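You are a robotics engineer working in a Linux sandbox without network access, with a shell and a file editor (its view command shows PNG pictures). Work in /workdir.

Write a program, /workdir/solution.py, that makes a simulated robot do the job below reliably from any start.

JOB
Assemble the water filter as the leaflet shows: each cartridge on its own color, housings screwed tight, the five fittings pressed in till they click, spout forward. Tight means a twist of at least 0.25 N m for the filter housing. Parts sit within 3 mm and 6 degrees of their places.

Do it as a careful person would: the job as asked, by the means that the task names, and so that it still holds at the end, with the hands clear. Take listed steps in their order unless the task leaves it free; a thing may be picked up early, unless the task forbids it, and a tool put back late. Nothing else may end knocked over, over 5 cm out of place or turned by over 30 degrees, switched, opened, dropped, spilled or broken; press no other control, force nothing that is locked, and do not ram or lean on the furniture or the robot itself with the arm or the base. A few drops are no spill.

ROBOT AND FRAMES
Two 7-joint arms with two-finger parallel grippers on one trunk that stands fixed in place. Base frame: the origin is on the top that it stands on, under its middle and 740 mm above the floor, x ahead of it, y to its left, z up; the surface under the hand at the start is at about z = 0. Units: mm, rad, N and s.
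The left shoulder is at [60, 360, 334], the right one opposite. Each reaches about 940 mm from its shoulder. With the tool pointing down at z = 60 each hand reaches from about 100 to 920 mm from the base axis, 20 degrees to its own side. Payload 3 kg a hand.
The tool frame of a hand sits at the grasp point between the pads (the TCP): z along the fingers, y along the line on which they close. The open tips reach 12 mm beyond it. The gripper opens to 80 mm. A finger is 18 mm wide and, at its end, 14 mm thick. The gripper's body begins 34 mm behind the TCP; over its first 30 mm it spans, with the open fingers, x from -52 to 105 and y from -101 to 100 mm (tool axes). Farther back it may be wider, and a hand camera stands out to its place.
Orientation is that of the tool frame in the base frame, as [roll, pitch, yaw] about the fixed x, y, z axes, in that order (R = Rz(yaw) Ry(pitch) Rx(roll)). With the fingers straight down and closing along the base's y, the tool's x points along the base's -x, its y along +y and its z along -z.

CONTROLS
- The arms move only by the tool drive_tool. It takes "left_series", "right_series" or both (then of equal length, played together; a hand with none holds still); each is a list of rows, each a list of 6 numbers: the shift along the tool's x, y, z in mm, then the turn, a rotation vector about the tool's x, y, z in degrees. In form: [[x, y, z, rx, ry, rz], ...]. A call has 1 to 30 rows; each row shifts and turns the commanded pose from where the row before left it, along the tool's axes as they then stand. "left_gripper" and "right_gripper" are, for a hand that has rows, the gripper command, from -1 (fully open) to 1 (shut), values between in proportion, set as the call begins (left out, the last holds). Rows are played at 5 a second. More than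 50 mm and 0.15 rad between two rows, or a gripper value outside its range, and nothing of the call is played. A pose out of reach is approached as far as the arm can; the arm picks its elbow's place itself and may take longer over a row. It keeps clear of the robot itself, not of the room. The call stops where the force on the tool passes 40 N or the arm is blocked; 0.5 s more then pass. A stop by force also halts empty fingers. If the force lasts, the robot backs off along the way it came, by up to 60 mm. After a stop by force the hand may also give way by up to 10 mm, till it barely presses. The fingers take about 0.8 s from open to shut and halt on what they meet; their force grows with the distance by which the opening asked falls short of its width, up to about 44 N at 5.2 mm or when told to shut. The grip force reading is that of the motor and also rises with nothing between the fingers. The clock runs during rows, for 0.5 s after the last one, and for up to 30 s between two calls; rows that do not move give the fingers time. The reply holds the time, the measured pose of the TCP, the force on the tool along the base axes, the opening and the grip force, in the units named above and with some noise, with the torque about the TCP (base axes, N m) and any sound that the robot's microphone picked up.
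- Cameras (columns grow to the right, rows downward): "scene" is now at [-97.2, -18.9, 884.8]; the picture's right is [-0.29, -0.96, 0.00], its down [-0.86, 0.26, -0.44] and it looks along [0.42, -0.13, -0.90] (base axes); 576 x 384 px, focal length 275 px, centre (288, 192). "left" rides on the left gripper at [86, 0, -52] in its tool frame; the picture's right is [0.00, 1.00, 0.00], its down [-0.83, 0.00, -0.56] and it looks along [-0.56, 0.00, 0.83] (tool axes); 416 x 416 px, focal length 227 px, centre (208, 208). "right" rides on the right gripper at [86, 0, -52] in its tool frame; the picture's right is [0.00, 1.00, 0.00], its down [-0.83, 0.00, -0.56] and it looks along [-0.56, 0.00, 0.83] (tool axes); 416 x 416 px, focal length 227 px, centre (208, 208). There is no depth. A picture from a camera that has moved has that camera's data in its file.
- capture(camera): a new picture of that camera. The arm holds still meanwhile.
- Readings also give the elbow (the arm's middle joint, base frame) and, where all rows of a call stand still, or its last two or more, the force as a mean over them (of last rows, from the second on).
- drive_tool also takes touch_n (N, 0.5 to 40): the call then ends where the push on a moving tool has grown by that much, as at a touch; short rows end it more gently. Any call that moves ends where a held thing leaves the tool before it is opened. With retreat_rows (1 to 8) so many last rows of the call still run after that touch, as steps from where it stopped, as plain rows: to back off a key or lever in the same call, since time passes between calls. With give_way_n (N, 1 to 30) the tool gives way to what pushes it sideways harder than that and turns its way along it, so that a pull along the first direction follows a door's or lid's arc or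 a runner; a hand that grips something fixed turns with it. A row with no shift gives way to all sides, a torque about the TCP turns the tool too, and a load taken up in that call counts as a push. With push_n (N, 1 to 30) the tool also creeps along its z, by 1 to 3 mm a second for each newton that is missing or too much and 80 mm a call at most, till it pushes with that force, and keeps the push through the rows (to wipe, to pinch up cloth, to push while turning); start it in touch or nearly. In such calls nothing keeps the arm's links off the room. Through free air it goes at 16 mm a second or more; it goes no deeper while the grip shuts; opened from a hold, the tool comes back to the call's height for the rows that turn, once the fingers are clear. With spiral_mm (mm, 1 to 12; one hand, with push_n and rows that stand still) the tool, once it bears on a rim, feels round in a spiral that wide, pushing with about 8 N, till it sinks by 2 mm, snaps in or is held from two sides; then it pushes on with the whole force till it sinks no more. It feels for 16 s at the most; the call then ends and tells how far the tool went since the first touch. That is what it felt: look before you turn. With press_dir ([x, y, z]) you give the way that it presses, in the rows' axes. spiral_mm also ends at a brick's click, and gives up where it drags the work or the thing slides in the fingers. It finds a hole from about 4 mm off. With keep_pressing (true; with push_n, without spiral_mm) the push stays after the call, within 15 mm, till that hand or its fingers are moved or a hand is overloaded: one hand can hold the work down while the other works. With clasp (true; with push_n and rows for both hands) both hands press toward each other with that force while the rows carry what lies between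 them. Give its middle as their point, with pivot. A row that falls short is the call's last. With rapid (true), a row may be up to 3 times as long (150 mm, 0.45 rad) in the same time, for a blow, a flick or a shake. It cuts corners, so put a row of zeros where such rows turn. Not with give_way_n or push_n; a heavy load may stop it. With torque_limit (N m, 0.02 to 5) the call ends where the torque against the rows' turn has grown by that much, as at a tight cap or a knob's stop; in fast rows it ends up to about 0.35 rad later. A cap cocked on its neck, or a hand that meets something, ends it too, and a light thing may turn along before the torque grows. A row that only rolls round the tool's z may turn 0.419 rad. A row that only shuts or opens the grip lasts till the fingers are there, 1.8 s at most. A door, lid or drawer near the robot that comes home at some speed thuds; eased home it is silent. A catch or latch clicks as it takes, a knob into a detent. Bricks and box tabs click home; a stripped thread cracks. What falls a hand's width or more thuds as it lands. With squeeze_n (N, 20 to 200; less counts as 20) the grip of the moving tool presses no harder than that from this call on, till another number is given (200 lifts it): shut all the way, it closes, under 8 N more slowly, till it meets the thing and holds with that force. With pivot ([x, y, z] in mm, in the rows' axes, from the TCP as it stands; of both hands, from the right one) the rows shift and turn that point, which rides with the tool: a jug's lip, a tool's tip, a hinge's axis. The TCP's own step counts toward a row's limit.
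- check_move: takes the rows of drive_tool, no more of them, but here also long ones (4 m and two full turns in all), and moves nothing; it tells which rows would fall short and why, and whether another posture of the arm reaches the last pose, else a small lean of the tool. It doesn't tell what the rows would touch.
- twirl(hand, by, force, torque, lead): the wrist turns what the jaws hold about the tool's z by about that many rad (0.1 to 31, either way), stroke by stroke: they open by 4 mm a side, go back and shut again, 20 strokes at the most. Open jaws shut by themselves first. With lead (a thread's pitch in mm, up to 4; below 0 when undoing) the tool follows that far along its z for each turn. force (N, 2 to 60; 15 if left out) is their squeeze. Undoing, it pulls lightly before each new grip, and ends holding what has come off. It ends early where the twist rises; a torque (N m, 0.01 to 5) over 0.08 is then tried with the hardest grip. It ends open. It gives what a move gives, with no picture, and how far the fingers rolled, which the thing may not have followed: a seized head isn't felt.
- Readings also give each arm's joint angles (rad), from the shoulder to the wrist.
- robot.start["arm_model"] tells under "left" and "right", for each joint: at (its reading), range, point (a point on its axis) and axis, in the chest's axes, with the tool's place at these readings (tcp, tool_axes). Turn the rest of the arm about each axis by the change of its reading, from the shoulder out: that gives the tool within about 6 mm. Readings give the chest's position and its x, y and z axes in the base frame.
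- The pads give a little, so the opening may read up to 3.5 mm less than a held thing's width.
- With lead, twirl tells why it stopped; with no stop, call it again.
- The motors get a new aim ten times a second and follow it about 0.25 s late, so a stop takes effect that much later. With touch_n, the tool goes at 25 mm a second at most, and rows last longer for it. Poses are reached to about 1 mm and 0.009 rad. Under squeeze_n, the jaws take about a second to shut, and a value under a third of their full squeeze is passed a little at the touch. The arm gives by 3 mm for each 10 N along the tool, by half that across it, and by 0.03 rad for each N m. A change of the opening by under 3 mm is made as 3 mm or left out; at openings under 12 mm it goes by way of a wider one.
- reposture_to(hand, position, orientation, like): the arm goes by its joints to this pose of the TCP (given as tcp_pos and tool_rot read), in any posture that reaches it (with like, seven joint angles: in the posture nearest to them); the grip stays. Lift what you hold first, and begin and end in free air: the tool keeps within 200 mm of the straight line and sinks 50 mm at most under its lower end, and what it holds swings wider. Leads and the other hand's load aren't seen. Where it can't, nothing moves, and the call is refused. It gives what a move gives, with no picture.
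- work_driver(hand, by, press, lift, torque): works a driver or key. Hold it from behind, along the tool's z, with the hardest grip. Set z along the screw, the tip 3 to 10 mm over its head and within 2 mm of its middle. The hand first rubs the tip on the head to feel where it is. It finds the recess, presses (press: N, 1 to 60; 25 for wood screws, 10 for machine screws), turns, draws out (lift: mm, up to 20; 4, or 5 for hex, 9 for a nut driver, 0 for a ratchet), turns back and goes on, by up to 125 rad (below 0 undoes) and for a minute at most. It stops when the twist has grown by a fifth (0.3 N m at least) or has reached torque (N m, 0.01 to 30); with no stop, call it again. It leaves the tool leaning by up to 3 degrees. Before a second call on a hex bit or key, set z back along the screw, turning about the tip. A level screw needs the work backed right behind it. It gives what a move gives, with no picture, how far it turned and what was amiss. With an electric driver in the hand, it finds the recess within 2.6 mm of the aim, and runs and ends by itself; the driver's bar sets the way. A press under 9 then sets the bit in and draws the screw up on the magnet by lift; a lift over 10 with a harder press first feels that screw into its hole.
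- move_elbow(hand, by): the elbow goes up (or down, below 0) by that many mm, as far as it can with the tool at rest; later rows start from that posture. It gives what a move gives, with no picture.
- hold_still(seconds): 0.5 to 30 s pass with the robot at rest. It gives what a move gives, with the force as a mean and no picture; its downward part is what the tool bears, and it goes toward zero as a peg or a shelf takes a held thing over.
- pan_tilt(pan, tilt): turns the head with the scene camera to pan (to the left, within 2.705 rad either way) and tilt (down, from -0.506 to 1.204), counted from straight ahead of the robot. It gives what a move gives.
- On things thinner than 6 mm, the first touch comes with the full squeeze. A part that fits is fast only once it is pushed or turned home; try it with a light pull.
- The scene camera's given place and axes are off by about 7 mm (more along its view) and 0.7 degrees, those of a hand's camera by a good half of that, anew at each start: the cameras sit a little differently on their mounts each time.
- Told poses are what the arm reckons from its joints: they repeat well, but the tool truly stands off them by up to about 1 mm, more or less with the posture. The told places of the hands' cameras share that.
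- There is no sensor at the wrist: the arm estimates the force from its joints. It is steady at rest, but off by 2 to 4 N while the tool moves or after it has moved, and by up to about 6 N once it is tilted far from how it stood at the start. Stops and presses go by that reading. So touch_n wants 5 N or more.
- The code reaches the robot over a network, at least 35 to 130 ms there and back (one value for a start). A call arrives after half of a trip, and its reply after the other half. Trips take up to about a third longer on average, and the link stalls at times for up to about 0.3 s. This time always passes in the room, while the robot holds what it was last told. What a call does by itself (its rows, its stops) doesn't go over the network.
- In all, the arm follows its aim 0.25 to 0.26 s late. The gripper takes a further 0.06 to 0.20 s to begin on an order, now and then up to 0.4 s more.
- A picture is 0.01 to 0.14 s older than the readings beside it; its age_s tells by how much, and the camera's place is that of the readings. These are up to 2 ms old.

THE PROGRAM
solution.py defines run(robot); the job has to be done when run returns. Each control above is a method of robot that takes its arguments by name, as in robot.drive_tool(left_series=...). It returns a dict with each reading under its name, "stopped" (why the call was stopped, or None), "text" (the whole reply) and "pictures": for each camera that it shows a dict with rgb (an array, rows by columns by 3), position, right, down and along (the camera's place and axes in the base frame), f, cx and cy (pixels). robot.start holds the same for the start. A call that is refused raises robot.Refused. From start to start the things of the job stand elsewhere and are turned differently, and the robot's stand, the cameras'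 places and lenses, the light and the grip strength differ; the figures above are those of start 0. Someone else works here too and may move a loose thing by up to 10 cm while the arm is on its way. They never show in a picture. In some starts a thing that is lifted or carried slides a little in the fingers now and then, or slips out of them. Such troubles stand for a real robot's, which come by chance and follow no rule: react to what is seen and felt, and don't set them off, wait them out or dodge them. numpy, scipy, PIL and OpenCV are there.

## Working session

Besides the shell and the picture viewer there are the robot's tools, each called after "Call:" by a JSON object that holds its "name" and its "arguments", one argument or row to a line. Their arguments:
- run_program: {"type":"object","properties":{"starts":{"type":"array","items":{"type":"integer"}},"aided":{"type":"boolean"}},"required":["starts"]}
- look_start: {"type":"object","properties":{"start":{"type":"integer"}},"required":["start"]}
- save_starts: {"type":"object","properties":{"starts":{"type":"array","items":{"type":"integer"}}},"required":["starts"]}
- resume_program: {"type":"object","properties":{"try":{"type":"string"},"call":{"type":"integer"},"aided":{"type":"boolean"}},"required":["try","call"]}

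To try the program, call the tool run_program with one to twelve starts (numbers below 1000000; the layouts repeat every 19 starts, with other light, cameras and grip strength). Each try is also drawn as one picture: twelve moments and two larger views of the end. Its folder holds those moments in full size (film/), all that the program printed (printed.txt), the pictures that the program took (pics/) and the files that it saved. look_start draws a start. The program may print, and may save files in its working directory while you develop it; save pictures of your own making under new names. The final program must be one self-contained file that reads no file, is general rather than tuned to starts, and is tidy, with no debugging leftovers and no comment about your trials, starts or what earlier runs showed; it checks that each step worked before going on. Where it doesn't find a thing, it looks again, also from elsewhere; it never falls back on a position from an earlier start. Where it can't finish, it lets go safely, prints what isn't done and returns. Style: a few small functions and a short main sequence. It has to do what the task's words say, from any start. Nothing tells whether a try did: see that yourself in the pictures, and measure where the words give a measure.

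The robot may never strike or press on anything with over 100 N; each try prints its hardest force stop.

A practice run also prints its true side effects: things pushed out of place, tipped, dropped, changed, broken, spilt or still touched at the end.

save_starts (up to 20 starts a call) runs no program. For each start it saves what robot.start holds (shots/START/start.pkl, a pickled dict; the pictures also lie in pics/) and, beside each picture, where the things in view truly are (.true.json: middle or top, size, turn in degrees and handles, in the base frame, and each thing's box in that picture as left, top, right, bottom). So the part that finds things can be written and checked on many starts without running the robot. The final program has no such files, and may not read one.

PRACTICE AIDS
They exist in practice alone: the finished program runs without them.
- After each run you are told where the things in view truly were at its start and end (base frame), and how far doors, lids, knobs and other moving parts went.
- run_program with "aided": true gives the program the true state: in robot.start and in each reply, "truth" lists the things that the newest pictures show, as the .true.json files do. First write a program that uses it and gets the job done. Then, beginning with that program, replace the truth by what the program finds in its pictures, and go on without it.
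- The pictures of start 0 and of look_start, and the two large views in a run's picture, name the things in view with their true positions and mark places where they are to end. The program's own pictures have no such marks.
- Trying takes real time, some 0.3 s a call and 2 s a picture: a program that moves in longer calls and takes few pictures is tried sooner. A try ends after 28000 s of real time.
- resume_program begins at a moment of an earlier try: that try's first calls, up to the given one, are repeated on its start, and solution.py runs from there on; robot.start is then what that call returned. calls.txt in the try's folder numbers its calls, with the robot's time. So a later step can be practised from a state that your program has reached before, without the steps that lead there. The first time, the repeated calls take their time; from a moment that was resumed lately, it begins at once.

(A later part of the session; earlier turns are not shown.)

Call:
{"name": "run_program", "arguments": {
  "starts": [20,23,27,30,36,19,26,34],
  "aided": true
}}

```text
start 20: the program ran to its end; ended at 1827 s after 929 calls; force stops 2, the hardest at 40 N; side effects: none; picture: runs/017_start20/film.png
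truly, at the start (base frame, mm): sediment cartridge middle [475.0, 475.0, 49.0], turned 33.0 degrees; carbon cartridge middle [490.0, 173.0, 39.0], turned 129.0 degrees; seal ring middle [251.0, 405.0, 21.0], turned -86.0 degrees; mineral cartridge middle [344.0, 480.0, 49.0], turned 50.0 degrees; filter housing middle [415.0, 35.0, 29.0], turned 164.0 degrees; filter housing middle [518.0, -129.0, 37.0], turned -88.0 degrees; filter housing middle [442.0, -314.0, 33.0], turned -80.0 degrees; inlet elbow middle [221.0, -291.0, 19.0], turned 166.0 degrees; pressure gauge middle [177.0, -41.0, 18.0], turned -128.0 degrees; flush stopper middle [334.0, -324.0, 9.0], turned -133.0 degrees; tap knob middle [404.0, -94.0, 26.0], turned 40.0 degrees; filter spout middle [294.0, -240.0, 74.0], turned -90.0 degrees; water filter leaflet middle [639.0, 161.0, 133.0], turned -89.0 degrees; gray rib board middle [349.0, 502.0, 9.0], turned -86.0 degrees; gray peg board middle [355.0, -155.0, 13.0], turned -90.0 degrees; red t-shirt middle [852.0, -188.0, 22.0], its own corners (two of the hem, then the upper outer ends) [[801.0, -194.0, 5.0], [820.0, -186.0, 2.0], [890.0, -245.0, 1.0], [768.0, -109.0, 1.0]], the middle of its top edge [900.0, -143.0, 2.0], 23% lying open
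truly, at the end (base frame, mm): seal ring middle [331.0, 148.0, 41.0], turned -114.0 degrees; sediment cartridge middle [332.0, 234.0, 78.0], turned 8.0 degrees; seal ring middle [330.0, 63.0, 41.0], turned -164.0 degrees; carbon cartridge middle [331.0, 148.0, 78.0], turned -79.0 degrees; seal ring middle [333.0, 235.0, 41.0], turned -122.0 degrees; mineral cartridge middle [330.0, 62.0, 78.0], turned 22.0 degrees; filter housing middle [332.0, 148.0, 96.0], turned -146.0 degrees; filter housing middle [333.0, 234.0, 96.0], turned 27.0 degrees; filter housing middle [330.0, 62.0, 96.0], turned -35.0 degrees; inlet elbow middle [259.0, 265.0, 62.0], turned -91.0 degrees; pressure gauge middle [258.0, 201.0, 59.0], turned 21.0 degrees; flush stopper middle [258.0, 145.0, 57.0], turned 86.0 degrees; tap knob middle [257.0, 93.0, 57.0], turned -89.0 degrees; filter spout middle [232.0, 41.0, 102.0], turned -89.0 degrees
END t1827 real 2343 cpu 295 setbacks 3 The water filter is assembled.

start 23: the program ran to its end; ended at 2696 s after 1337 calls; force stops 0; side effects: none; picture: runs/017_start23/film.png
truly, at the start (base frame, mm): seal ring middle [248.0, 437.0, 21.0], turned -91.0 degrees; sediment cartridge middle [490.0, 319.0, 49.0], turned 23.0 degrees; seal ring middle [247.0, 347.0, 21.0], turned -91.0 degrees; carbon cartridge middle [427.0, 152.0, 39.0], turned -134.0 degrees; seal ring middle [246.0, 257.0, 21.0], turned -91.0 degrees; mineral cartridge middle [367.0, 546.0, 18.0], turned -2.0 degrees; filter housing middle [444.0, -3.0, 29.0], turned -9.0 degrees; filter housing middle [415.0, -233.0, 39.0], turned 0.0 degrees; filter housing middle [483.0, -389.0, 38.0], turned -54.0 degrees; inlet elbow middle [152.0, -212.0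, 9.0], turned -4.0 degrees; pressure gauge middle [158.0, -167.0, 18.0], turned -127.0 degrees; tap knob middle [371.0, -310.0, 26.0], turned 133.0 degrees; filter spout middle [294.0, -340.0, 74.0], turned -90.0 degrees; water filter leaflet middle [638.0, 44.0, 133.0], turned -90.0 degrees; gray rib board middle [352.0, 346.0, 9.0], turned -91.0 degrees; gray peg board middle [355.0, -255.0, 13.0], turned -90.0 degrees
truly, at the end (base frame, mm): sediment cartridge middle [335.0, 134.0, 78.0], turned 103.0 degrees; carbon cartridge middle [335.0, 49.0, 78.0], turned -156.0 degrees; seal ring middle [336.0, 135.0, 41.0], turned 167.0 degrees; mineral cartridge middle [334.0, -38.0, 78.0], turned -134.0 degrees; filter housing middle [334.0, 49.0, 96.0], turned -11.0 degrees; filter housing middle [335.0, 135.0, 96.0], turned -160.0 degrees; filter housing middle [334.0, -37.0, 96.0], turned -32.0 degrees; inlet elbow middle [261.0, 165.0, 62.0], turned -90.0 degrees; pressure gauge middle [261.0, 101.0, 59.0], turned 68.0 degrees; flush stopper middle [260.0, 45.0, 57.0], turned -22.0 degrees; tap knob middle [260.0, -7.0, 57.0], turned -87.0 degrees; filter spout middle [237.0, -59.0, 102.0], turned -90.0 degrees
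END t2696 real 3247 cpu 520 setbacks 11 The water filter is assembled.

start 27: the program ran to its end; ended at 1828 s after 916 calls; force stops 1, the hardest at 40 N; side effects: none; picture: runs/017_start27/film.png
truly, at the start (base frame, mm): sediment cartridge middle [404.0, 490.0, 49.0], turned -102.0 degrees; carbon cartridge middle [411.0, 150.0, 39.0], turned 96.0 degrees; seal ring middle [222.0, 357.0, 21.0], turned -84.0 degrees; mineral cartridge middle [426.0, 556.0, 49.0], turned -22.0 degrees; filter housing middle [490.0, 109.0, 29.0], turned 119.0 degrees; filter housing middle [425.0, -159.0, 39.0], turned 32.0 degrees; filter housing middle [471.0, -271.0, 39.0], turned -75.0 degrees; inlet elbow middle [135.0, -92.0, 9.0], turned 15.0 degrees; pressure gauge middle [197.0, -166.0, 28.0], turned 165.0 degrees; flush stopper middle [178.0, 18.0, 10.0], turned -155.0 degrees; tap knob middle [352.0, -130.0, 26.0], turned -147.0 degrees; filter spout middle [297.0, -236.0, 74.0], turned -91.0 degrees; gray rib board middle [317.0, 458.0, 9.0], turned -84.0 degrees; water filter leaflet middle [645.0, 150.0, 133.0], turned -90.0 degrees; gray peg board middle [359.0, -152.0, 13.0], turned -91.0 degrees; filter base middle [305.0, 150.0, 32.0], turned -90.0 degrees
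truly, at the end (base frame, mm): seal ring middle [336.0, 148.0, 41.0], turned -81.0 degrees; sediment cartridge middle [337.0, 233.0, 78.0], turned -101.0 degrees; seal ring middle [334.0, 63.0, 41.0], turned -122.0 degrees; carbon cartridge middle [336.0, 148.0, 78.0], turned 118.0 degrees; seal ring middle [337.0, 234.0, 41.0], turned 121.0 degrees; mineral cartridge middle [334.0, 62.0, 78.0], turned 154.0 degrees; filter housing middle [334.0, 62.0, 96.0], turned -70.0 degrees; filter housing middle [337.0, 234.0, 96.0], turned -44.0 degrees; filter housing middle [336.0, 148.0, 96.0], turned -79.0 degrees; inlet elbow middle [264.0, 265.0, 62.0], turned -92.0 degrees; pressure gauge middle [263.0, 201.0, 59.0], turned -155.0 degrees; flush stopper middle [262.0, 145.0, 57.0], turned -163.0 degrees; tap knob middle [260.0, 93.0, 57.0], turned 69.0 degrees; filter spout middle [236.0, 42.0, 102.0], turned -91.0 degrees
END t1828 real 2434 cpu 379 setbacks 3 The water filter is assembled.

start 30: the program ran to its end; ended at 2486 s after 1210 calls; force stops 0; side effects: none; picture: runs/017_start30/film.png
truly, at the start (base frame, mm): seal ring middle [254.0, 354.0, 21.0], turned -91.0 degrees; sediment cartridge middle [397.0, 236.0, 49.0], turned 87.0 degrees; seal ring middle [253.0, 264.0, 21.0], turned -91.0 degrees; carbon cartridge middle [432.0, -109.0, 39.0], turned -1.0 degrees; seal ring middle [251.0, 174.0, 21.0], turned -91.0 degrees; mineral cartridge middle [324.0, 390.0, 49.0], turned -147.0 degrees; filter housing middle [377.0, -245.0, 63.0], turned -164.0 degrees; filter housing middle [399.0, -327.0, 39.0], turned 171.0 degrees; filter housing middle [432.0, -416.0, 39.0], turned 120.0 degrees; inlet elbow middle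 [152.0, -215.0, 9.0], turned -66.0 degrees; pressure gauge middle [225.0, -244.0, 28.0], turned 149.0 degrees; tap knob middle [516.0, -413.0, 26.0], turned 126.0 degrees; filter spout middle [299.0, -422.0, 74.0], turned -90.0 degrees; water filter leaflet middle [645.0, -50.0, 133.0], turned -90.0 degrees; gray peg board middle [361.0, -338.0, 13.0], turned -90.0 degrees; filter base middle [305.0, -50.0, 32.0], turned -90.0 degrees
truly, at the end (base frame, mm): sediment cartridge middle [332.0, 36.0, 78.0], turned -151.0 degrees; carbon cartridge middle [330.0, -50.0, 78.0], turned -75.0 degrees; mineral cartridge middle [328.0, -136.0, 78.0], turned -22.0 degrees; filter housing middle [330.0, -50.0, 96.0], turned 68.0 degrees; filter housing middle [328.0, -136.0, 96.0], turned 61.0 degrees; filter housing middle [332.0, 36.0, 97.0], turned -23.0 degrees; inlet elbow middle [258.0, 67.0, 62.0], turned -92.0 degrees; pressure gauge middle [257.0, 3.0, 59.0], turned 38.0 degrees; flush stopper middle [256.0, -53.0, 57.0], turned -158.0 degrees; tap knob middle [255.0, -105.0, 57.0], turned 129.0 degrees; filter spout middle [243.0, -237.0, 24.0], turned -51.0 degrees
END t2486 real 2970 cpu 467 setbacks 12 Not done: filter spout

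start 36: the program ran to its end; ended at 34 s after 22 calls; force stops 0; side effects: none; picture: runs/017_start36/film.png
truly, at the start (base frame, mm): seal ring middle [256.0, 236.0, 21.0], turned -91.0 degrees; sediment cartridge middle [457.0, 148.0, 49.0], turned -2.0 degrees; seal ring middle [254.0, 146.0, 21.0], turned -91.0 degrees; carbon cartridge middle [394.0, 49.0, 49.0], turned -111.0 degrees; seal ring middle [252.0, 56.0, 21.0], turned -91.0 degrees; mineral cartridge middle [321.0, 275.0, 49.0], turned 90.0 degrees; filter housing middle [473.0, -136.0, 29.0], turned 68.0 degrees; filter housing middle [418.0, -461.0, 39.0], turned 154.0 degrees; filter housing middle [434.0, -599.0, 37.0], turned -122.0 degrees; flush stopper middle [295.0, -402.0, 19.0], turned -30.0 degrees; tap knob middle [372.0, -660.0, 16.0], turned 110.0 degrees; filter spout middle [294.0, -540.0, 74.0], turned -90.0 degrees; water filter leaflet middle [645.0, -150.0, 133.0], turned -90.0 degrees; gray peg board middle [355.0, -455.0, 13.0], turned -90.0 degrees; filter base middle [305.0, -150.0, 32.0], turned -90.0 degrees; gray rib board middle [359.0, 143.0, 9.0], turned -91.0 degrees
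truly, at the end (base frame, mm): seal ring middle [256.0, 236.0, 21.0], turned -91.0 degrees; sediment cartridge middle [457.0, 148.0, 49.0], turned -2.0 degrees; seal ring middle [254.0, 146.0, 21.0], turned -91.0 degrees; carbon cartridge middle [394.0, 49.0, 49.0], turned -111.0 degrees; seal ring middle [252.0, 56.0, 21.0], turned -91.0 degrees; mineral cartridge middle [321.0, 275.0, 49.0], turned 90.0 degrees; filter housing middle [473.0, -136.0, 29.0], turned 68.0 degrees; filter housing middle [418.0, -461.0, 39.0], turned 154.0 degrees; filter housing middle [434.0, -599.0, 37.0], turned -122.0 degrees; flush stopper middle [295.0, -402.0, 19.0], turned -30.0 degrees; tap knob middle [372.0, -660.0, 16.0], turned 110.0 degrees; filter spout middle [294.0, -540.0, 74.0], turned -90.0 degrees
END t34 real 30 cpu 5 setbacks 1 Not done: seal ring, seal ring, seal ring, sediment cartridge, carbon cartridge, mineral cartridge, filter housing, filter housing, filter housing, inlet elbow, pressure gauge, flush stopper, tap knob, filter spout

start 19: the program ran to its end; ended at 1154 s after 485 calls; force stops 0; side effects: none; picture: runs/017_start19/film.png
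truly, at the start (base frame, mm): seal ring middle [198.0, 260.0, 21.0], turned -98.0 degrees; sediment cartridge middle [260.0, 186.0, 49.0], turned 95.0 degrees; seal ring middle [186.0, 171.0, 21.0], turned -98.0 degrees; carbon cartridge middle [367.0, -55.0, 39.0], turned -110.0 degrees; seal ring middle [174.0, 82.0, 21.0], turned -98.0 degrees; mineral cartridge middle [316.0, 132.0, 49.0], turned 79.0 degrees; filter housing middle [434.0, -270.0, 29.0], turned 34.0 degrees; filter housing middle [395.0, -455.0, 63.0], turned -90.0 degrees; filter housing middle [429.0, -558.0, 39.0], turned -146.0 degrees; inlet elbow middle [227.0, -452.0, 19.0], turned -91.0 degrees; pressure gauge middle [149.0, -612.0, 13.0], turned -24.0 degrees; flush stopper middle [134.0, -499.0, 14.0], turned 146.0 degrees; tap knob middle [311.0, -420.0, 25.0], turned -89.0 degrees; filter spout middle [244.0, -540.0, 74.0], turned -90.0 degrees; water filter leaflet middle [595.0, -150.0, 133.0], turned -90.0 degrees; filter base middle [255.0, -150.0, 32.0], turned -90.0 degrees
truly, at the end (base frame, mm): seal ring middle [285.0, -150.0, 48.0], turned 178.0 degrees; sediment cartridge middle [260.0, 186.0, 49.0], turned 95.0 degrees; seal ring middle [285.0, -236.0, 49.0], turned -179.0 degrees; carbon cartridge middle [367.0, -55.0, 39.0], turned -110.0 degrees; seal ring middle [285.0, -63.0, 42.0], turned -93.0 degrees; mineral cartridge middle [316.0, 132.0, 49.0], turned 79.0 degrees; filter housing middle [434.0, -270.0, 29.0], turned 34.0 degrees; filter housing middle [395.0, -455.0, 63.0], turned -90.0 degrees; filter housing middle [429.0, -558.0, 39.0], turned -146.0 degrees; inlet elbow middle [227.0, -452.0, 19.0], turned -91.0 degrees; tap knob middle [311.0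, -420.0, 25.0], turned -89.0 degrees; filter spout middle [244.0, -540.0, 74.0], turned -90.0 degrees
END t1154 real 1499 cpu 484 setbacks 3 Not done: seal ring, seal ring, sediment cartridge, carbon cartridge, mineral cartridge, filter housing, filter housing, filter housing, inlet elbow, pressure gauge, flush stopper, tap knob, filter spout

start 26: the program ran to its end; ended at 1434 s after 638 calls; force stops 1, the hardest at 40 N; side effects: none; picture: runs/017_start26/film.png
truly, at the start (base frame, mm): sediment cartridge middle [419.0, 483.0, 49.0], turned 28.0 degrees; carbon cartridge middle [471.0, 232.0, 39.0], turned -67.0 degrees; seal ring middle [238.0, 378.0, 21.0], turned -91.0 degrees; mineral cartridge middle [332.0, 473.0, 49.0], turned 78.0 degrees; filter housing middle [422.0, 50.0, 29.0], turned 117.0 degrees; filter housing middle [491.0, -216.0, 39.0], turned -36.0 degrees; filter housing middle [371.0, -186.0, 39.0], turned -6.0 degrees; inlet elbow middle [155.0, -216.0, 9.0], turned -56.0 degrees; pressure gauge middle [282.0, -292.0, 28.0], turned -171.0 degrees; flush stopper middle [165.0, -147.0, 16.0], turned 146.0 degrees; tap knob middle [381.0, -95.0, 26.0], turned -152.0 degrees; filter spout middle [294.0, -240.0, 74.0], turned -90.0 degrees; water filter leaflet middle [641.0, 175.0, 133.0], turned -91.0 degrees; gray rib board middle [345.0, 466.0, 9.0], turned -91.0 degrees; gray peg board middle [355.0, -155.0, 13.0], turned -90.0 degrees; red t-shirt middle [852.0, -188.0, 22.0], its own corners (two of the hem, then the upper outer ends) [[801.0, -194.0, 5.0], [820.0, -186.0, 2.0], [890.0, -245.0, 1.0], [768.0, -109.0, 1.0]], the middle of its top edge [900.0, -143.0, 2.0], 23% lying open
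truly, at the end (base frame, mm): seal ring middle [335.0, 150.0, 49.0], turned 127.0 degrees; sediment cartridge middle [419.0, 483.0, 49.0], turned 28.0 degrees; seal ring middle [335.0, 236.0, 47.0], turned -96.0 degrees; carbon cartridge middle [471.0, 232.0, 39.0], turned -67.0 degrees; seal ring middle [335.0, 236.0, 42.0], turned 152.0 degrees; mineral cartridge middle [332.0, 473.0, 49.0], turned 78.0 degrees; filter housing middle [422.0, 50.0, 29.0], turned 117.0 degrees; filter housing middle [491.0, -216.0, 39.0], turned -36.0 degrees; filter housing middle [371.0, -186.0, 39.0], turned -6.0 degrees; inlet elbow middle [155.0, -216.0, 9.0], turned -56.0 degrees; pressure gauge middle [282.0, -292.0, 28.0], turned -171.0 degrees; flush stopper middle [165.0, -147.0, 16.0], turned 146.0 degrees; tap knob middle [381.0, -95.0, 26.0], turned -152.0 degrees; filter spout middle [294.0, -240.0, 74.0], turned -90.0 degrees
END t1434 real 1907 cpu 607 setbacks 11 Not done: seal ring, seal ring, sediment cartridge, carbon cartridge, mineral cartridge, filter housing, filter housing, filter housing, inlet elbow, pressure gauge, flush stopper, tap knob, filter spout

start 34: the program ran to its end; ended at 2311 s after 1179 calls; force stops 0; side effects: none; picture: runs/017_start34/film.png
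truly, at the start (base frame, mm): seal ring middle [217.0, 305.0, 21.0], turned -92.0 degrees; sediment cartridge middle [309.0, 349.0, 49.0], turned -36.0 degrees; seal ring middle [214.0, 215.0, 21.0], turned -92.0 degrees; carbon cartridge middle [503.0, -185.0, 39.0], turned -62.0 degrees; seal ring middle [212.0, 125.0, 21.0], turned -92.0 degrees; mineral cartridge middle [446.0, 155.0, 49.0], turned -82.0 degrees; filter housing middle [492.0, -251.0, 35.0], turned 146.0 degrees; filter housing middle [397.0, -414.0, 39.0], turned 136.0 degrees; filter housing middle [473.0, -512.0, 39.0], turned 142.0 degrees; inlet elbow middle [287.0, -566.0, 12.0], turned -130.0 degrees; pressure gauge middle [293.0, -371.0, 28.0], turned -120.0 degrees; flush stopper middle [265.0, -434.0, 19.0], turned -125.0 degrees; tap knob middle [309.0, -276.0, 26.0], turned 134.0 degrees; filter spout middle [294.0, -490.0, 74.0], turned -90.0 degrees; water filter leaflet middle [645.0, -100.0, 133.0], turned -90.0 degrees; gray peg board middle [355.0, -405.0, 13.0], turned -90.0 degrees
truly, at the end (base frame, mm): seal ring middle [334.0, -187.0, 41.0], turned 66.0 degrees; sediment cartridge middle [335.0, -16.0, 78.0], turned -104.0 degrees; seal ring middle [334.0, -16.0, 41.0], turned -35.0 degrees; carbon cartridge middle [335.0, -102.0, 78.0], turned 5.0 degrees; seal ring middle [334.0, -101.0, 41.0], turned -170.0 degrees; mineral cartridge middle [334.0, -188.0, 78.0], turned -108.0 degrees; filter housing middle [334.0, -102.0, 96.0], turned -72.0 degrees; filter housing middle [335.0, -16.0, 96.0], turned 59.0 degrees; filter housing middle [334.0, -188.0, 96.0], turned 83.0 degrees; inlet elbow middle [261.0, 15.0, 62.0], turned -91.0 degrees; pressure gauge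 middle [261.0, -49.0, 59.0], turned 44.0 degrees; flush stopper middle [260.0, -105.0, 57.0], turned -156.0 degrees; tap knob middle [260.0, -157.0, 57.0], turned -7.0 degrees; filter spout middle [236.0, -207.0, 102.0], turned -96.0 degrees
END t2311 real 2740 cpu 377 setbacks 6 The water filter is assembled.
```

```bash
cd /workdir; cat runs/017_start36/out.txt; echo ------; cut -c1-190 runs/017_start19/out.txt | head -90
```

```text
 #19 survey filter base 0.00  
  #19 SETBACK the filter base was not found
Stopped: the filter base was not found
Not done: seal ring, seal ring, seal ring, sediment cartridge, carbon cartridge, mineral cartridge, filter housing, filter housing, filter housing, inlet elbow, pressure gauge, flush stopper, tap knob, filter spout
END t34 real 30 cpu 5
------
 #20 survey filter base 0.48 [ 256. -157.   32.] lean 0 
 #49 survey peg board 0.39 [ 304. -455.   13.] lean 0 
 #49 survey rib board 0.57 [289. 158.   9.] lean 0 
 #49 survey leaflet 0.41 [ 593. -150.  132.] lean 0 
 #49 survey filter housing 0.55 [ 393. -455.   62.] lean 0 
 #49 survey filter housing 0.64 [ 428. -559.   38.] lean 90 
 #49 survey filter housing 0.69 [ 432. -270.   28.] lean 90 
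 #49 survey sediment cartridge 0.54 [259. 187.  49.] lean 0 
 #49 survey carbon cartridge 0.73 [366. -55.  39.] lean 0 
 #49 survey mineral cartridge 0.69 [315. 132.  49.] lean 0 
 #49 survey seal ring 0.80 [173.  82.  20.] lean 0 
 #49 survey seal ring 0.81 [197. 261.  20.] lean 0 
 #49 survey seal ring 0.80 [185. 172.  20.] lean 0 
 #49 survey inlet elbow 0.73 [ 225. -452.   19.] lean 90 
 #49 survey pressure gauge 0.73 [ 147. -612.   14.] lean 55 
 #49 survey tap knob 0.56 [ 310. -421.   25.] lean 90 
 #49 survey flush stopper 0.82 [ 133. -499.   15.] lean 109 
 #49 survey filter spout 0.46 [ 243. -540.   74.] lean 2 
 #57 see seal ring 0.85 at [172.  82.  20.] lean 0 err [-2.3 -0.4 -0.5] tilt 0 
#57 t117 MOVE seal ring: right tilt -15 w5/7 cost 0.9,0.4,1.9 rise 56,56 -> filter base [284. -64.  57.] lean 0
 #62 refit seal ring 0.63>0.84 by [-0.2 -0.9  0. ] 0.0deg; at [172.  81.  20.] lean 0 err [-2.5 -1.4 -0.5] tilt 0
  #65 t134 drive r [173.7 107.3  32.4] F [3. 0. 4.] op 12.5 stopped in row 9: touch
 #70 held seal ring 0.06>0.28 by [-1.   0.   2.7] 0.3deg; at [283. -64. 118.] lean 0 err [-0.9 -0.3  1.1] tilt 6
 #70 refit filter base 0.37>0.43 by [-1.3 -0.3  0. ] 0.0deg; at [ 253. -150.   32.] lean 0 hd 0 err [-2.3 -0.2 -0.5] tilt 0 yaw 0
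  #73 t145 drive r [283.4 -37.1  69.6] F [ 3. -1.  4.] op 3.6 stopped in row 9: touch
  #73 lowered 5.2 [1.  0.2]
 #80 refit filter base 0.28>0.33 by [-1.5  1.   0. ] 0.1deg; at [ 253. -149.   32.] lean 0 hd -0 err [-2.5  1.  -0.5] tilt 0 yaw 0
 #80 see seal ring 0.50 at [283. -63.  41.] lean 0 err [-2.   0.  -0.5] tilt 0 
 #88 see seal ring 0.66 at [195. 260.  21.] lean 2 err [-2.8  0.1  0.3] tilt 0 
#88 t167 MOVE seal ring: right tilt -15 w5/7 cost 0.9,0.0,2.4 rise 56,56 -> filter base [ 284. -150.   57.] lean 0
 #91 refit seal ring 0.75>0.76 by [-0.1 -0.3  0. ] 0.0deg; at [195. 260.  21.] lean 2 err [-2.9 -0.2  0.3] tilt 0
  #94 t181 drive r [170.2 248.5  33.8] F [ 4. -1.  4.] op 11.8 stopped in row 8: touch
  #96 t183 drive r [170.3 248.7  54. ] F [3. 2. 2.] op 0.0 stopped in row 2: the held thing left the tool
  #96 SETBACK it slipped out of the fingers
seal ring: it slipped out of the fingers
 #114 survey filter base 0.65 [ 254. -150.   32.] lean 0 
 #114 survey peg board 0.40 [ 304. -455.   13.] lean 0 
 #114 survey filter housing 0.55 [ 393. -455.   62.] lean 0 
 #114 survey filter housing 0.64 [ 428. -559.   38.] lean 90 
 #114 survey filter housing 0.70 [ 432. -269.   28.] lean 90 
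 #114 survey sediment cartridge 0.54 [259. 187.  49.] lean 0 
 #114 survey carbon cartridge 0.69 [366. -55.  39.] lean 0 
 #114 survey mineral cartridge 0.68 [315. 132.  49.] lean 0 
 #114 survey seal ring 0.80 [198. 257.  20.] lean 0 
 #114 survey seal ring 0.80 [185. 172.  20.] lean 0 
 #114 survey inlet elbow 0.68 [ 226. -452.   19.] lean 90 
 #114 survey pressure gauge 0.73 [ 147. -612.   14.] lean 55 
 #114 survey tap knob 0.59 [ 310. -420.   25.] lean 90 
 #114 survey flush stopper 0.80 [ 133. -499.   15.] lean 111 
 #114 survey filter spout 0.46 [ 243. -540.   73.] lean 2 
 #124 see seal ring 0.77 at [184. 171.  20.] lean 0 err [-2.2  0.1 -0.5] tilt 0 
#124 t244 MOVE seal ring: left tilt 0 w5/7 cost 0.0,1.5,2.6 rise 56,56 -> filter base [ 284. -236.   57.] lean 0
 #135 refit seal ring 0.24>0.80 by [ 2.7 -0.9  0. ] 0.0deg; at [187. 170.  20.] lean 0 err [ 0.5 -0.7 -0.5] tilt 0
 #148 held seal ring 0.45>0.48 by [-0.  -0.7 -0.1] 0.8deg; at [ 283. -238.  119.] lean 1 err [ 0.3 -1.5 -0. ] tilt 0
 #148 refit filter base 0.44>0.45 by [0.2 0.  0. ] 0.1deg; at [ 254. -150.   32.] lean 0 hd 0 err [-0.9  0.3 -0.5] tilt 0 yaw 0
  #151 t297 drive l [ 257.6 -235.6   67.6] F [1. 2. 2.] op 5.5 stopped in row 7: touch
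  #151 lowered 9.3 [ 0.3 -0.4]
 #158 refit filter base 0.35>0.36 by [-0.1 -0.2 -0. ] 0.2deg; at [ 254. -150.   31.] lean 0 hd 0 err [-1.2  0.  -0.5] tilt 0 yaw 0
 #158 see seal ring 0.54 at [ 284. -236.   49.] lean 13 err [-0.9  0.1 -0.5] tilt 13 
seal ring: no way of gripping it was found
 #175 survey filter base 0.60 [ 254. -149.   32.] lean 0 
 #175 survey peg board 0.40 [ 303. -455.   13.] lean 0 
 #175 survey filter housing 0.55 [ 393. -454.   62.] lean 0 
 #175 survey filter housing 0.64 [ 428. -558.   38.] lean 90 
 #175 survey filter housing 0.70 [ 432. -269.   28.] lean 90 
 #175 survey sediment cartridge 0.54 [259. 187.  49.] lean 0 
 #175 survey carbon cartridge 0.70 [366. -55.  39.] lean 0 
 #175 survey mineral cartridge 0.69 [315. 133.  49.] lean 0 
 #175 survey seal ring 0.85 [198. 258.  20.] lean 0 
 #175 survey seal ring 0.41 [ 283. -235.   48.] lean 0 
 #175 survey inlet elbow 0.73 [ 226. -451.   19.] lean 90 
 #175 survey pressure gauge 0.72 [ 147. -611.   14.] lean 55 
 #175 survey tap knob 0.58 [ 310. -420.   25.] lean 90 
 #175 survey flush stopper 0.83 [ 133. -498.   15.] lean 108 
 #175 survey filter spout 0.47 [ 243. -539.   75.] lean 2 
 #183 see seal ring 0.84 at [196. 257.  20.] lean 0 err [-2.7 -0.5 -0.5] tilt 0 
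#183 t371 MOVE seal ring: right tilt -15 w5/7 cost 0.9,0.4,2.5 rise 56,56 -> filter base [ 284. -149.   57.] lean 0
 #186 refit seal ring 0.81>0.84 by [-0.1 -0.4  0. ] 0.0deg; at [196. 256.  20.] lean 0 err [-2.8 -0.9 -0.5] tilt 0
  #189 t383 drive r [210.1 279.4  32.7] F [ 3. -0.  4.] op 12.0 stopped in row 8: touch
 #200 held seal ring 0.16>0.39 by [-1.6 -5.8  3.7] 5.1deg; at [ 283. -155.  119.] lean 5 err [-1.2 -5.5  2.5] tilt 6
 #200 refit filter base 0.19>0.46 by [-1.9 -0.6  0. ] 0.1deg; at [ 252. -150.   32.] lean 0 hd -0 err [-2.8 -0.  -0.5] tilt 0 yaw 0
  #203 t404 drive r [ 309.6 -156.3   69.4] F [2. 0. 2.] op 3.5 stopped in row 10: touch
  #203 lowered 4.6 [1.4 0.8]
 #212 refit filter base 0.35>0.46 by [-1.4 -0.6  0. ] 0.2deg; at [ 253. -150.   32.] lean 0 hd -0 err [-2.3 -0.1 -0.5] tilt 0 yaw 0
 #212 see seal ring 0.45 at [ 283. -151.   47.] lean 11 err [-2.5 -0.7 -1.2] tilt 12 
#212 t418 MOVE seal ring: left tilt 15 w5/5 cost 2.9,2.6,1.6 rise 68,56 -> filter base [ 284. -149.   57.] lean 0
 #220 refit seal ring 0.20>0.59 by [3.4 2.1 0. ] 0.0deg; at [ 286. -149.   47.] lean 11 err [ 0.9  1.4 -1.2] tilt 12
  #222 t442 drive l [ 270.4 -170.3   75.1] F [0. 1. 2.] op 10.4 stopped in row 3: touch
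  #222 SETBACK the hand met something on its way down
seal ring: the hand met something on its way down
```

```bash
cd /workdir && grep -v survey runs/017_start26/out.txt | cut -c1-190 | head -90; cat v/tp.txt | tail -4
```

```text
 #52 see seal ring 0.89 at [237. 378.  20.] lean 0 err [-1.5  0.3 -0.5] tilt 0 
#52 t113 MOVE seal ring: right tilt -15 w5/7 cost 0.9,0.5,1.9 rise 56,56 -> filter base [333. 236.  57.] lean 0
 #57 refit seal ring 0.85>0.84 by [ 0.2 -0.3  0. ] 0.0deg; at [237. 378.  20.] lean 0 err [-1.3 -0.  -0.5] tilt 0
  #61 SETBACK the fingers did not close on it
seal ring: the fingers did not close on it
 #88 see seal ring 0.55 at [241. 561.  22.] lean 4 err [-0.6  2.6  0.7] tilt 0 
#88 t190 MOVE seal ring: left tilt -15 w5/7 cost 0.9,0.4,2.7 rise 56,56 -> filter base [334. 151.  57.] lean 0
 #91 refit seal ring 0.26>0.63 by [ 2.4 -3.3  0. ] 0.0deg; at [244. 557.  22.] lean 4 err [ 1.8 -0.7  0.7] tilt 0
 #102 held seal ring 0.04>0.51 by [ 1.2 -1.2 -1.7] 7.8deg; at [335. 150. 116.] lean 8 err [ 1.9  0.1 -1.1] tilt 10
 #102 refit filter base 0.24>0.38 by [-0.5 -1.4  0. ] 0.1deg; at [303. 149.  32.] lean 0 hd 0 err [-1.7 -0.7 -0.5] tilt 0 yaw 0
  #105 t219 drive l [315.3 129.9  69.4] F [ 1.  0. -0.] op 4.4 stopped in row 7: the force on the tool passed its limit at 40 N (the readings are from after the stop)
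  #105 lowered 7.6 [ 0.8 -0.2]
 #114 refit filter base 0.27>0.31 by [ 0.1 -1.2  0. ] 0.2deg; at [304. 149.  32.] lean 0 hd 0 err [-1.2 -0.5 -0.5] tilt 0 yaw 0
 #114 see seal ring 0.39 at [338. 150.  51.] lean 19 err [2.9 0.5 2. ] tilt 14 
#114 t232 MOVE seal ring: right tilt -15 w5/7 cost 0.9,2.3,1.9 rise 68,56 -> filter base [334. 151.  57.] lean 0
 #123 refit seal ring 0.24>0.51 by [-3.2 -1.4  0. ] 0.0deg; at [335. 149.  51.] lean 19 err [-0.3 -0.9  2. ] tilt 14
  #126 t258 drive r [348.4 172.1  70.6] F [0. 1. 2.] op 12.0 stopped in row 5: touch
  #126 SETBACK the hand met something on its way down
seal ring: the hand met something on its way down
 #167 see seal ring 0.15 at [ 774. -139.    2.] lean 0 err [ 438.5 -288.6  -46.5] tilt 14 
  #167 SETBACK it was not found
seal ring: it was not found
 #194 see seal ring 0.88 at [239. 376.  20.] lean 0 err [-1.4  0.1 -0.5] tilt 0 
#194 t413 MOVE seal ring: right tilt -15 w5/7 cost 0.9,0.5,1.9 rise 56,56 -> filter base [334. 237.  57.] lean 0
 #197 refit seal ring 0.83>0.85 by [-0.2  0.3  0. ] 0.0deg; at [238. 376.  20.] lean 0 err [-1.7  0.3 -0.5] tilt 0
 #208 held seal ring 0.06>0.52 by [ 0.3  1.1 -3.7] 3.4deg; at [334. 238. 114.] lean 3 err [ 1.1  1.  -1.5] tilt 5
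 #208 refit filter base 0.14>0.25 by [-0.4 -1.7  0. ] 0.1deg; at [303. 149.  32.] lean 0 hd 0 err [-1.6 -0.7 -0.5] tilt 0 yaw 0
  #211 t442 drive r [307.7 242.1  69. ] F [1. 1. 2.] op 3.4 stopped in row 9: touch
  #211 lowered 6.8 [0.4 0.1]
 #218 refit filter base 0.24>0.34 by [-0.6 -1.4  0. ] 0.2deg; at [303. 150.  32.] lean 0 hd -0 err [-1.9 -0.4 -0.5] tilt 0 yaw 0
 #218 see seal ring 0.66 at [333. 236.  48.] lean 13 err [-1.9  0.   0.1] tilt 13 
seal ring: no way of gripping it was found
 #240 refit filter base 0.46>0.49 by [-0.3  1.   0. ] 0.1deg; at [304. 152.  32.] lean 0 hd 0 err [-1.4  1.6 -0.5] tilt 0 yaw 0
 #240 see seal ring 0.60 at [335. 152.  49.] lean 15 err [-0.1  1.7 -0.3] tilt 14 
#240 t517 MOVE seal ring: right tilt 15 w5/5 cost 2.9,2.4,1.6 rise 68,56 -> filter base [334. 151.  57.] lean 0
 #248 refit seal ring 0.23>0.71 by [-1.9 -2.6  0. ] 0.0deg; at [333. 149.  49.] lean 15 err [-2.  -0.9 -0.3] tilt 14
  #251 t539 drive r [335.5 173.4  70.8] F [1. 1. 2.] op 10.1 stopped in row 6: touch
  #251 SETBACK the hand met something on its way down
seal ring: the hand met something on its way down
 #292 see seal ring 0.20 at [ 781. -213.    3.] lean 0 err [ 446.1 -363.1  -46.5] tilt 14 
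#292 t632 MOVE seal ring: right tilt 0 w5/7 cost 0.0,0.4,2.6 rise 56,56 -> filter base [334.  65.  57.] lean 0
 #296 refit seal ring 0.13>0.17 by [-2.8  2.3  0. ] 0.0deg; at [ 778. -211.    3.] lean 0 err [ 443.4 -360.8  -46.5] tilt 14
  #299 t646 drive r [ 779.8 -237.7   25.1] F [ 1. -1.  2.] op 13.0 stopped in row 5: touch
  #299 SETBACK the hand met something on its way down
seal ring: the hand met something on its way down
 #328 see seal ring 0.61 at [238. 470.  20.] lean 0 err [-1.5  2.1 -0.5] tilt 0 
#328 t708 MOVE seal ring: left tilt -15 w5/7 cost 0.9,1.2,2.5 rise 56,56 -> filter base [334. 237.  57.] lean 0
 #334 refit seal ring 0.71>0.84 by [-0.7 -0.1  0. ] 0.0deg; at [238. 470.  20.] lean 0 err [-2.3  1.9 -0.5] tilt 0
 #346 held seal ring 0.07>0.51 by [-3.   5.2 -1.6] 4.1deg; at [331. 241. 116.] lean 4 err [-1.   4.2  1.5] tilt 4
 #346 refit filter base 0.37>0.42 by [0.6 1.1 0. ] 0.2deg; at [304. 152.  32.] lean 0 hd 0 err [-0.5  1.6 -0.5] tilt 0 yaw 0
  #349 t743 drive l [358.5 251.4  69.4] F [ 2. -2.  2.] op 4.2 stopped in row 9: touch
  #349 lowered 7.2 [ 1.3 -0.1]
 #358 refit filter base 0.44>0.44 by [0.2 0.6 0. ] 0.2deg; at [304. 151.  32.] lean 0 hd 0 err [-0.9  1.1 -0.5] tilt 0 yaw 0
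 #358 see seal ring 0.44 at [335. 237.  47.] lean 0 err [-0.3  1.1 -0.3] tilt 0 
seal ring: no way of gripping it was found
 #381 refit filter base 0.51>0.55 by [-0.9 -0.5  0. ] 0.2deg; at [303. 150.  32.] lean 0 hd -0 err [-2.3 -0.1 -0.5] tilt 0 yaw 0
 #381 see seal ring 0.68 at [333. 150.  49.] lean 14 err [-1.9  0.1 -0.4] tilt 14 
seal ring: no way of gripping it was found
 #421 see seal ring 0.18 at [ 777. -138.    3.] lean 0 err [ 442.3 -287.7  -46.5] tilt 14 
  #421 SETBACK it was not found
seal ring: it was not found
 #449 refit filter base 0.41>0.48 by [-0.7 -0.8  0. ] 0.1deg; at [303. 150.  32.] lean 0 hd 0 err [-2.   0.1 -0.5] tilt 0 yaw 0
 #449 see seal ring 0.50 at [333. 237.  42.] lean 0 err [-1.8  1.4 -0.3] tilt 0 
 #454 refit filter base 0.44>0.55 by [-0.7 -1.6  0. ] 0.1deg; at [303. 149.  32.] lean 0 hd -0 err [-2.  -0.7 -0.5] tilt 0 yaw 0
 #454 see seal ring 0.66 at [334. 150.  48.] lean 13 err [-1.5 -0.  -0.7] tilt 14 
#454 t999 MOVE seal ring: right tilt 35 w5/7 cost 2.1,2.9,2.6 rise 68,56 -> filter base [334. 151.  57.] lean 0
 #458 refit seal ring 0.66>0.69 by [-0.3 -0.7  0. ] 0.0deg; at [333. 149.  48.] lean 13 err [-1.8 -0.7 -0.7] tilt 14
  #461 t1015 drive r [311.2 158.7  71.1] F [1. 0. 2.] op 12.5 stopped in row 6: touch
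  #461 SETBACK the hand met something on its way down
seal ring: the hand met something on its way down
 #501 see seal ring 0.16 at [ 770. -139.    3.] lean 0 err [ 435.  -288.6  -46.5] tilt 14 
  #501 SETBACK it was not found
seal ring: it was not found
 #525 refit filter base 0.48>0.50 by [0.  0.8 0. ] 0.0deg; at [304. 152.  32.] lean 0 hd 0 err [-1.5  1.6 -0.5] tilt 0 yaw 0
 #525 see seal ring 0.60 at [335. 152.  48.] lean 14 err [-0.4  1.7 -0.5] tilt 14 
seal ring: no way of gripping it was found
  #557 SETBACK it was not found
seal ring: it was not found
 #579 refit filter base 0.49>0.56 by [-1.2 -0.7  0. ] 0.2deg; at [303. 150.  32.] lean 0 hd -0 err [-2.5 -0.1 -0.5] tilt 0 yaw 0
 #579 see seal ring 0.66 at [333. 150.  48.] lean 13 err [-2.   0.1 -0.6] tilt 14 
seal ring: no way of gripping it was found
 #618 see seal ring 0.15 at [ 772. -138.    3.] lean 0 err [ 437.  -288.5  -46.5] tilt 14 
  #618 SETBACK it was not found
seal ring: it was not found
  #635 SETBACK a step of the leaflet could not be finished
Stopped: a step of the leaflet could not be finished
Not done: seal ring, seal ring, sediment cartridge, carbon cartridge, mineral cartridge, filter housing, filter housing, filter housing, inlet elbow, pressure gauge, flush stopper, tap knob,
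END t1434 real 1907 cpu 607
15 128s  rin:r0(0,3) rin:r15 rin:r15 car:r0 car:l0 car:l0 hou:r70>0>r0 hou:l110>90>r45>0>l0 hou:l70(3,0)>0>l0 elb:r111!>91>[route 5s]r45>90>[13s]r60>H>[15s]r10(3,3) gau:l10 sto:{spo}r60>90>[5s]r90!>82>r60(0,4)[route 7s] kno:l20 spo:l45>H>l0
16 155s  rin:r0(0,3) rin:l15 rin:l15 car:l60>0>l30 car:l0 car:l15 hou:r70>0>[route 9s]r0 hou:l110>90>r45>0>l0 hou:r55>0>l0 elb:r90!>90>[7s][route 4s]r60>H>[7s]l10(2,3) gau:r20 sto:r75>82>[route 5s]r60(0,4) kno:r20(1,3)[route 29s] spo:r45(2,5)[route 13s]
17 181s  rin:r15 rin:r15(0,3) rin:l15 car:l0 car:l0 car:r30 hou:r55>0>[route 11s]r0 hou:r70>0>l0 hou:r75>0>l0 elb:r90!>90>[6s][route 9s]r60>H>[6s]l10(2,3) gau:r75!(3,0)>55>[route 16s][route 11s]l20 sto:r90!(3,1)>82>r60(0,4)[route 7s] kno:r135>104>[route 8s]r60(0,10)[route 21s] spo:r45(2,5)[route 10s]
18 257s  rin:r15 rin:r15 rin:l15 car:r15 car:r0 car:l30 hou:r45>0>r0 hou:l75>0>l0 hou:l70>0>l0 elb:l90!>90>[route 5s]r60>H>r32[route 38s] gau:l20[22s][route 14s][route 6s] sto:r130!>82>[8s]r45[10s][route 7s][route 49s] kno:l32[5s] spo:l0
```

```bash
cd /workdir && ls runs/017_start19/v*.jpg | head -40 | tr '\n' ' '; cd runs/017_start19; python3 ../../mont.py ../../v/m.png 3 0.62 0 v0070.jpg v0148.jpg v0200.jpg $(ls v015[3-8].jpg | head -2) v0220.jpg; cat ../../mont.py
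```

```text
runs/017_start19/v0007.jpg runs/017_start19/v0009.jpg runs/017_start19/v0011.jpg runs/017_start19/v0016.jpg runs/017_start19/v0018.jpg runs/017_start19/v0020.jpg runs/017_start19/v0053.jpg runs/017_start19/v0057.jpg runs/017_start19/v0062.jpg runs/017_start19/v0070.jpg runs/017_start19/v0077.jpg runs/017_start19/v0080.jpg runs/017_start19/v0084.jpg runs/017_start19/v0088.jpg runs/017_start19/v0091.jpg runs/017_start19/v0101.jpg runs/017_start19/v0103.jpg runs/017_start19/v0105.jpg runs/017_start19/v0110.jpg runs/017_start19/v0112.jpg runs/017_start19/v0114.jpg runs/017_start19/v0121.jpg runs/017_start19/v0124.jpg runs/017_start19/v0135.jpg runs/017_start19/v0148.jpg runs/017_start19/v0155.jpg runs/017_start19/v0158.jpg runs/017_start19/v0162.jpg runs/017_start19/v0164.jpg runs/017_start19/v0166.jpg runs/017_start19/v0171.jpg runs/017_start19/v0173.jpg runs/017_start19/v0175.jpg runs/017_start19/v0180.jpg runs/017_start19/v0183.jpg runs/017_start19/v0186.jpg runs/017_start19/v0200.jpg runs/017_start19/v0207.jpg runs/017_start19/v0212.jpg runs/017_start19/v0220.jpg import sys,cv2,numpy as np
def mont(files,out,cols=3,scale=1.0,rot=False):
    ims=[]
    for f in files:
        im=cv2.imread(f) if isinstance(f,str) else f
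        if rot: im=np.ascontiguousarray(im[::-1,::-1])
        im=cv2.resize(im,None,fx=scale,fy=scale,interpolation=cv2.INTER_CUBIC)
        if isinstance(f,str): cv2.putText(im,f.split('/')[-1],(4,14),0,.5,(0,255,255),1)
        ims.append(im)
    h=max(i.shape[0] for i in ims); w=max(i.shape[1] for i in ims)
    rows=(len(ims)+cols-1)//cols
    M=np.zeros((rows*h,cols*w,3),np.uint8)
    for k,i in enumerate(ims): M[k//cols*h:k//cols*h+i.shape[0],k%cols*w:k%cols*w+i.shape[1]]=i
    cv2.imwrite(out,M)
if __name__=='__main__':
    mont(sys.argv[5:],sys.argv[1],int(sys.argv[2]),float(sys.argv[3]),sys.argv[4]=='1')
```

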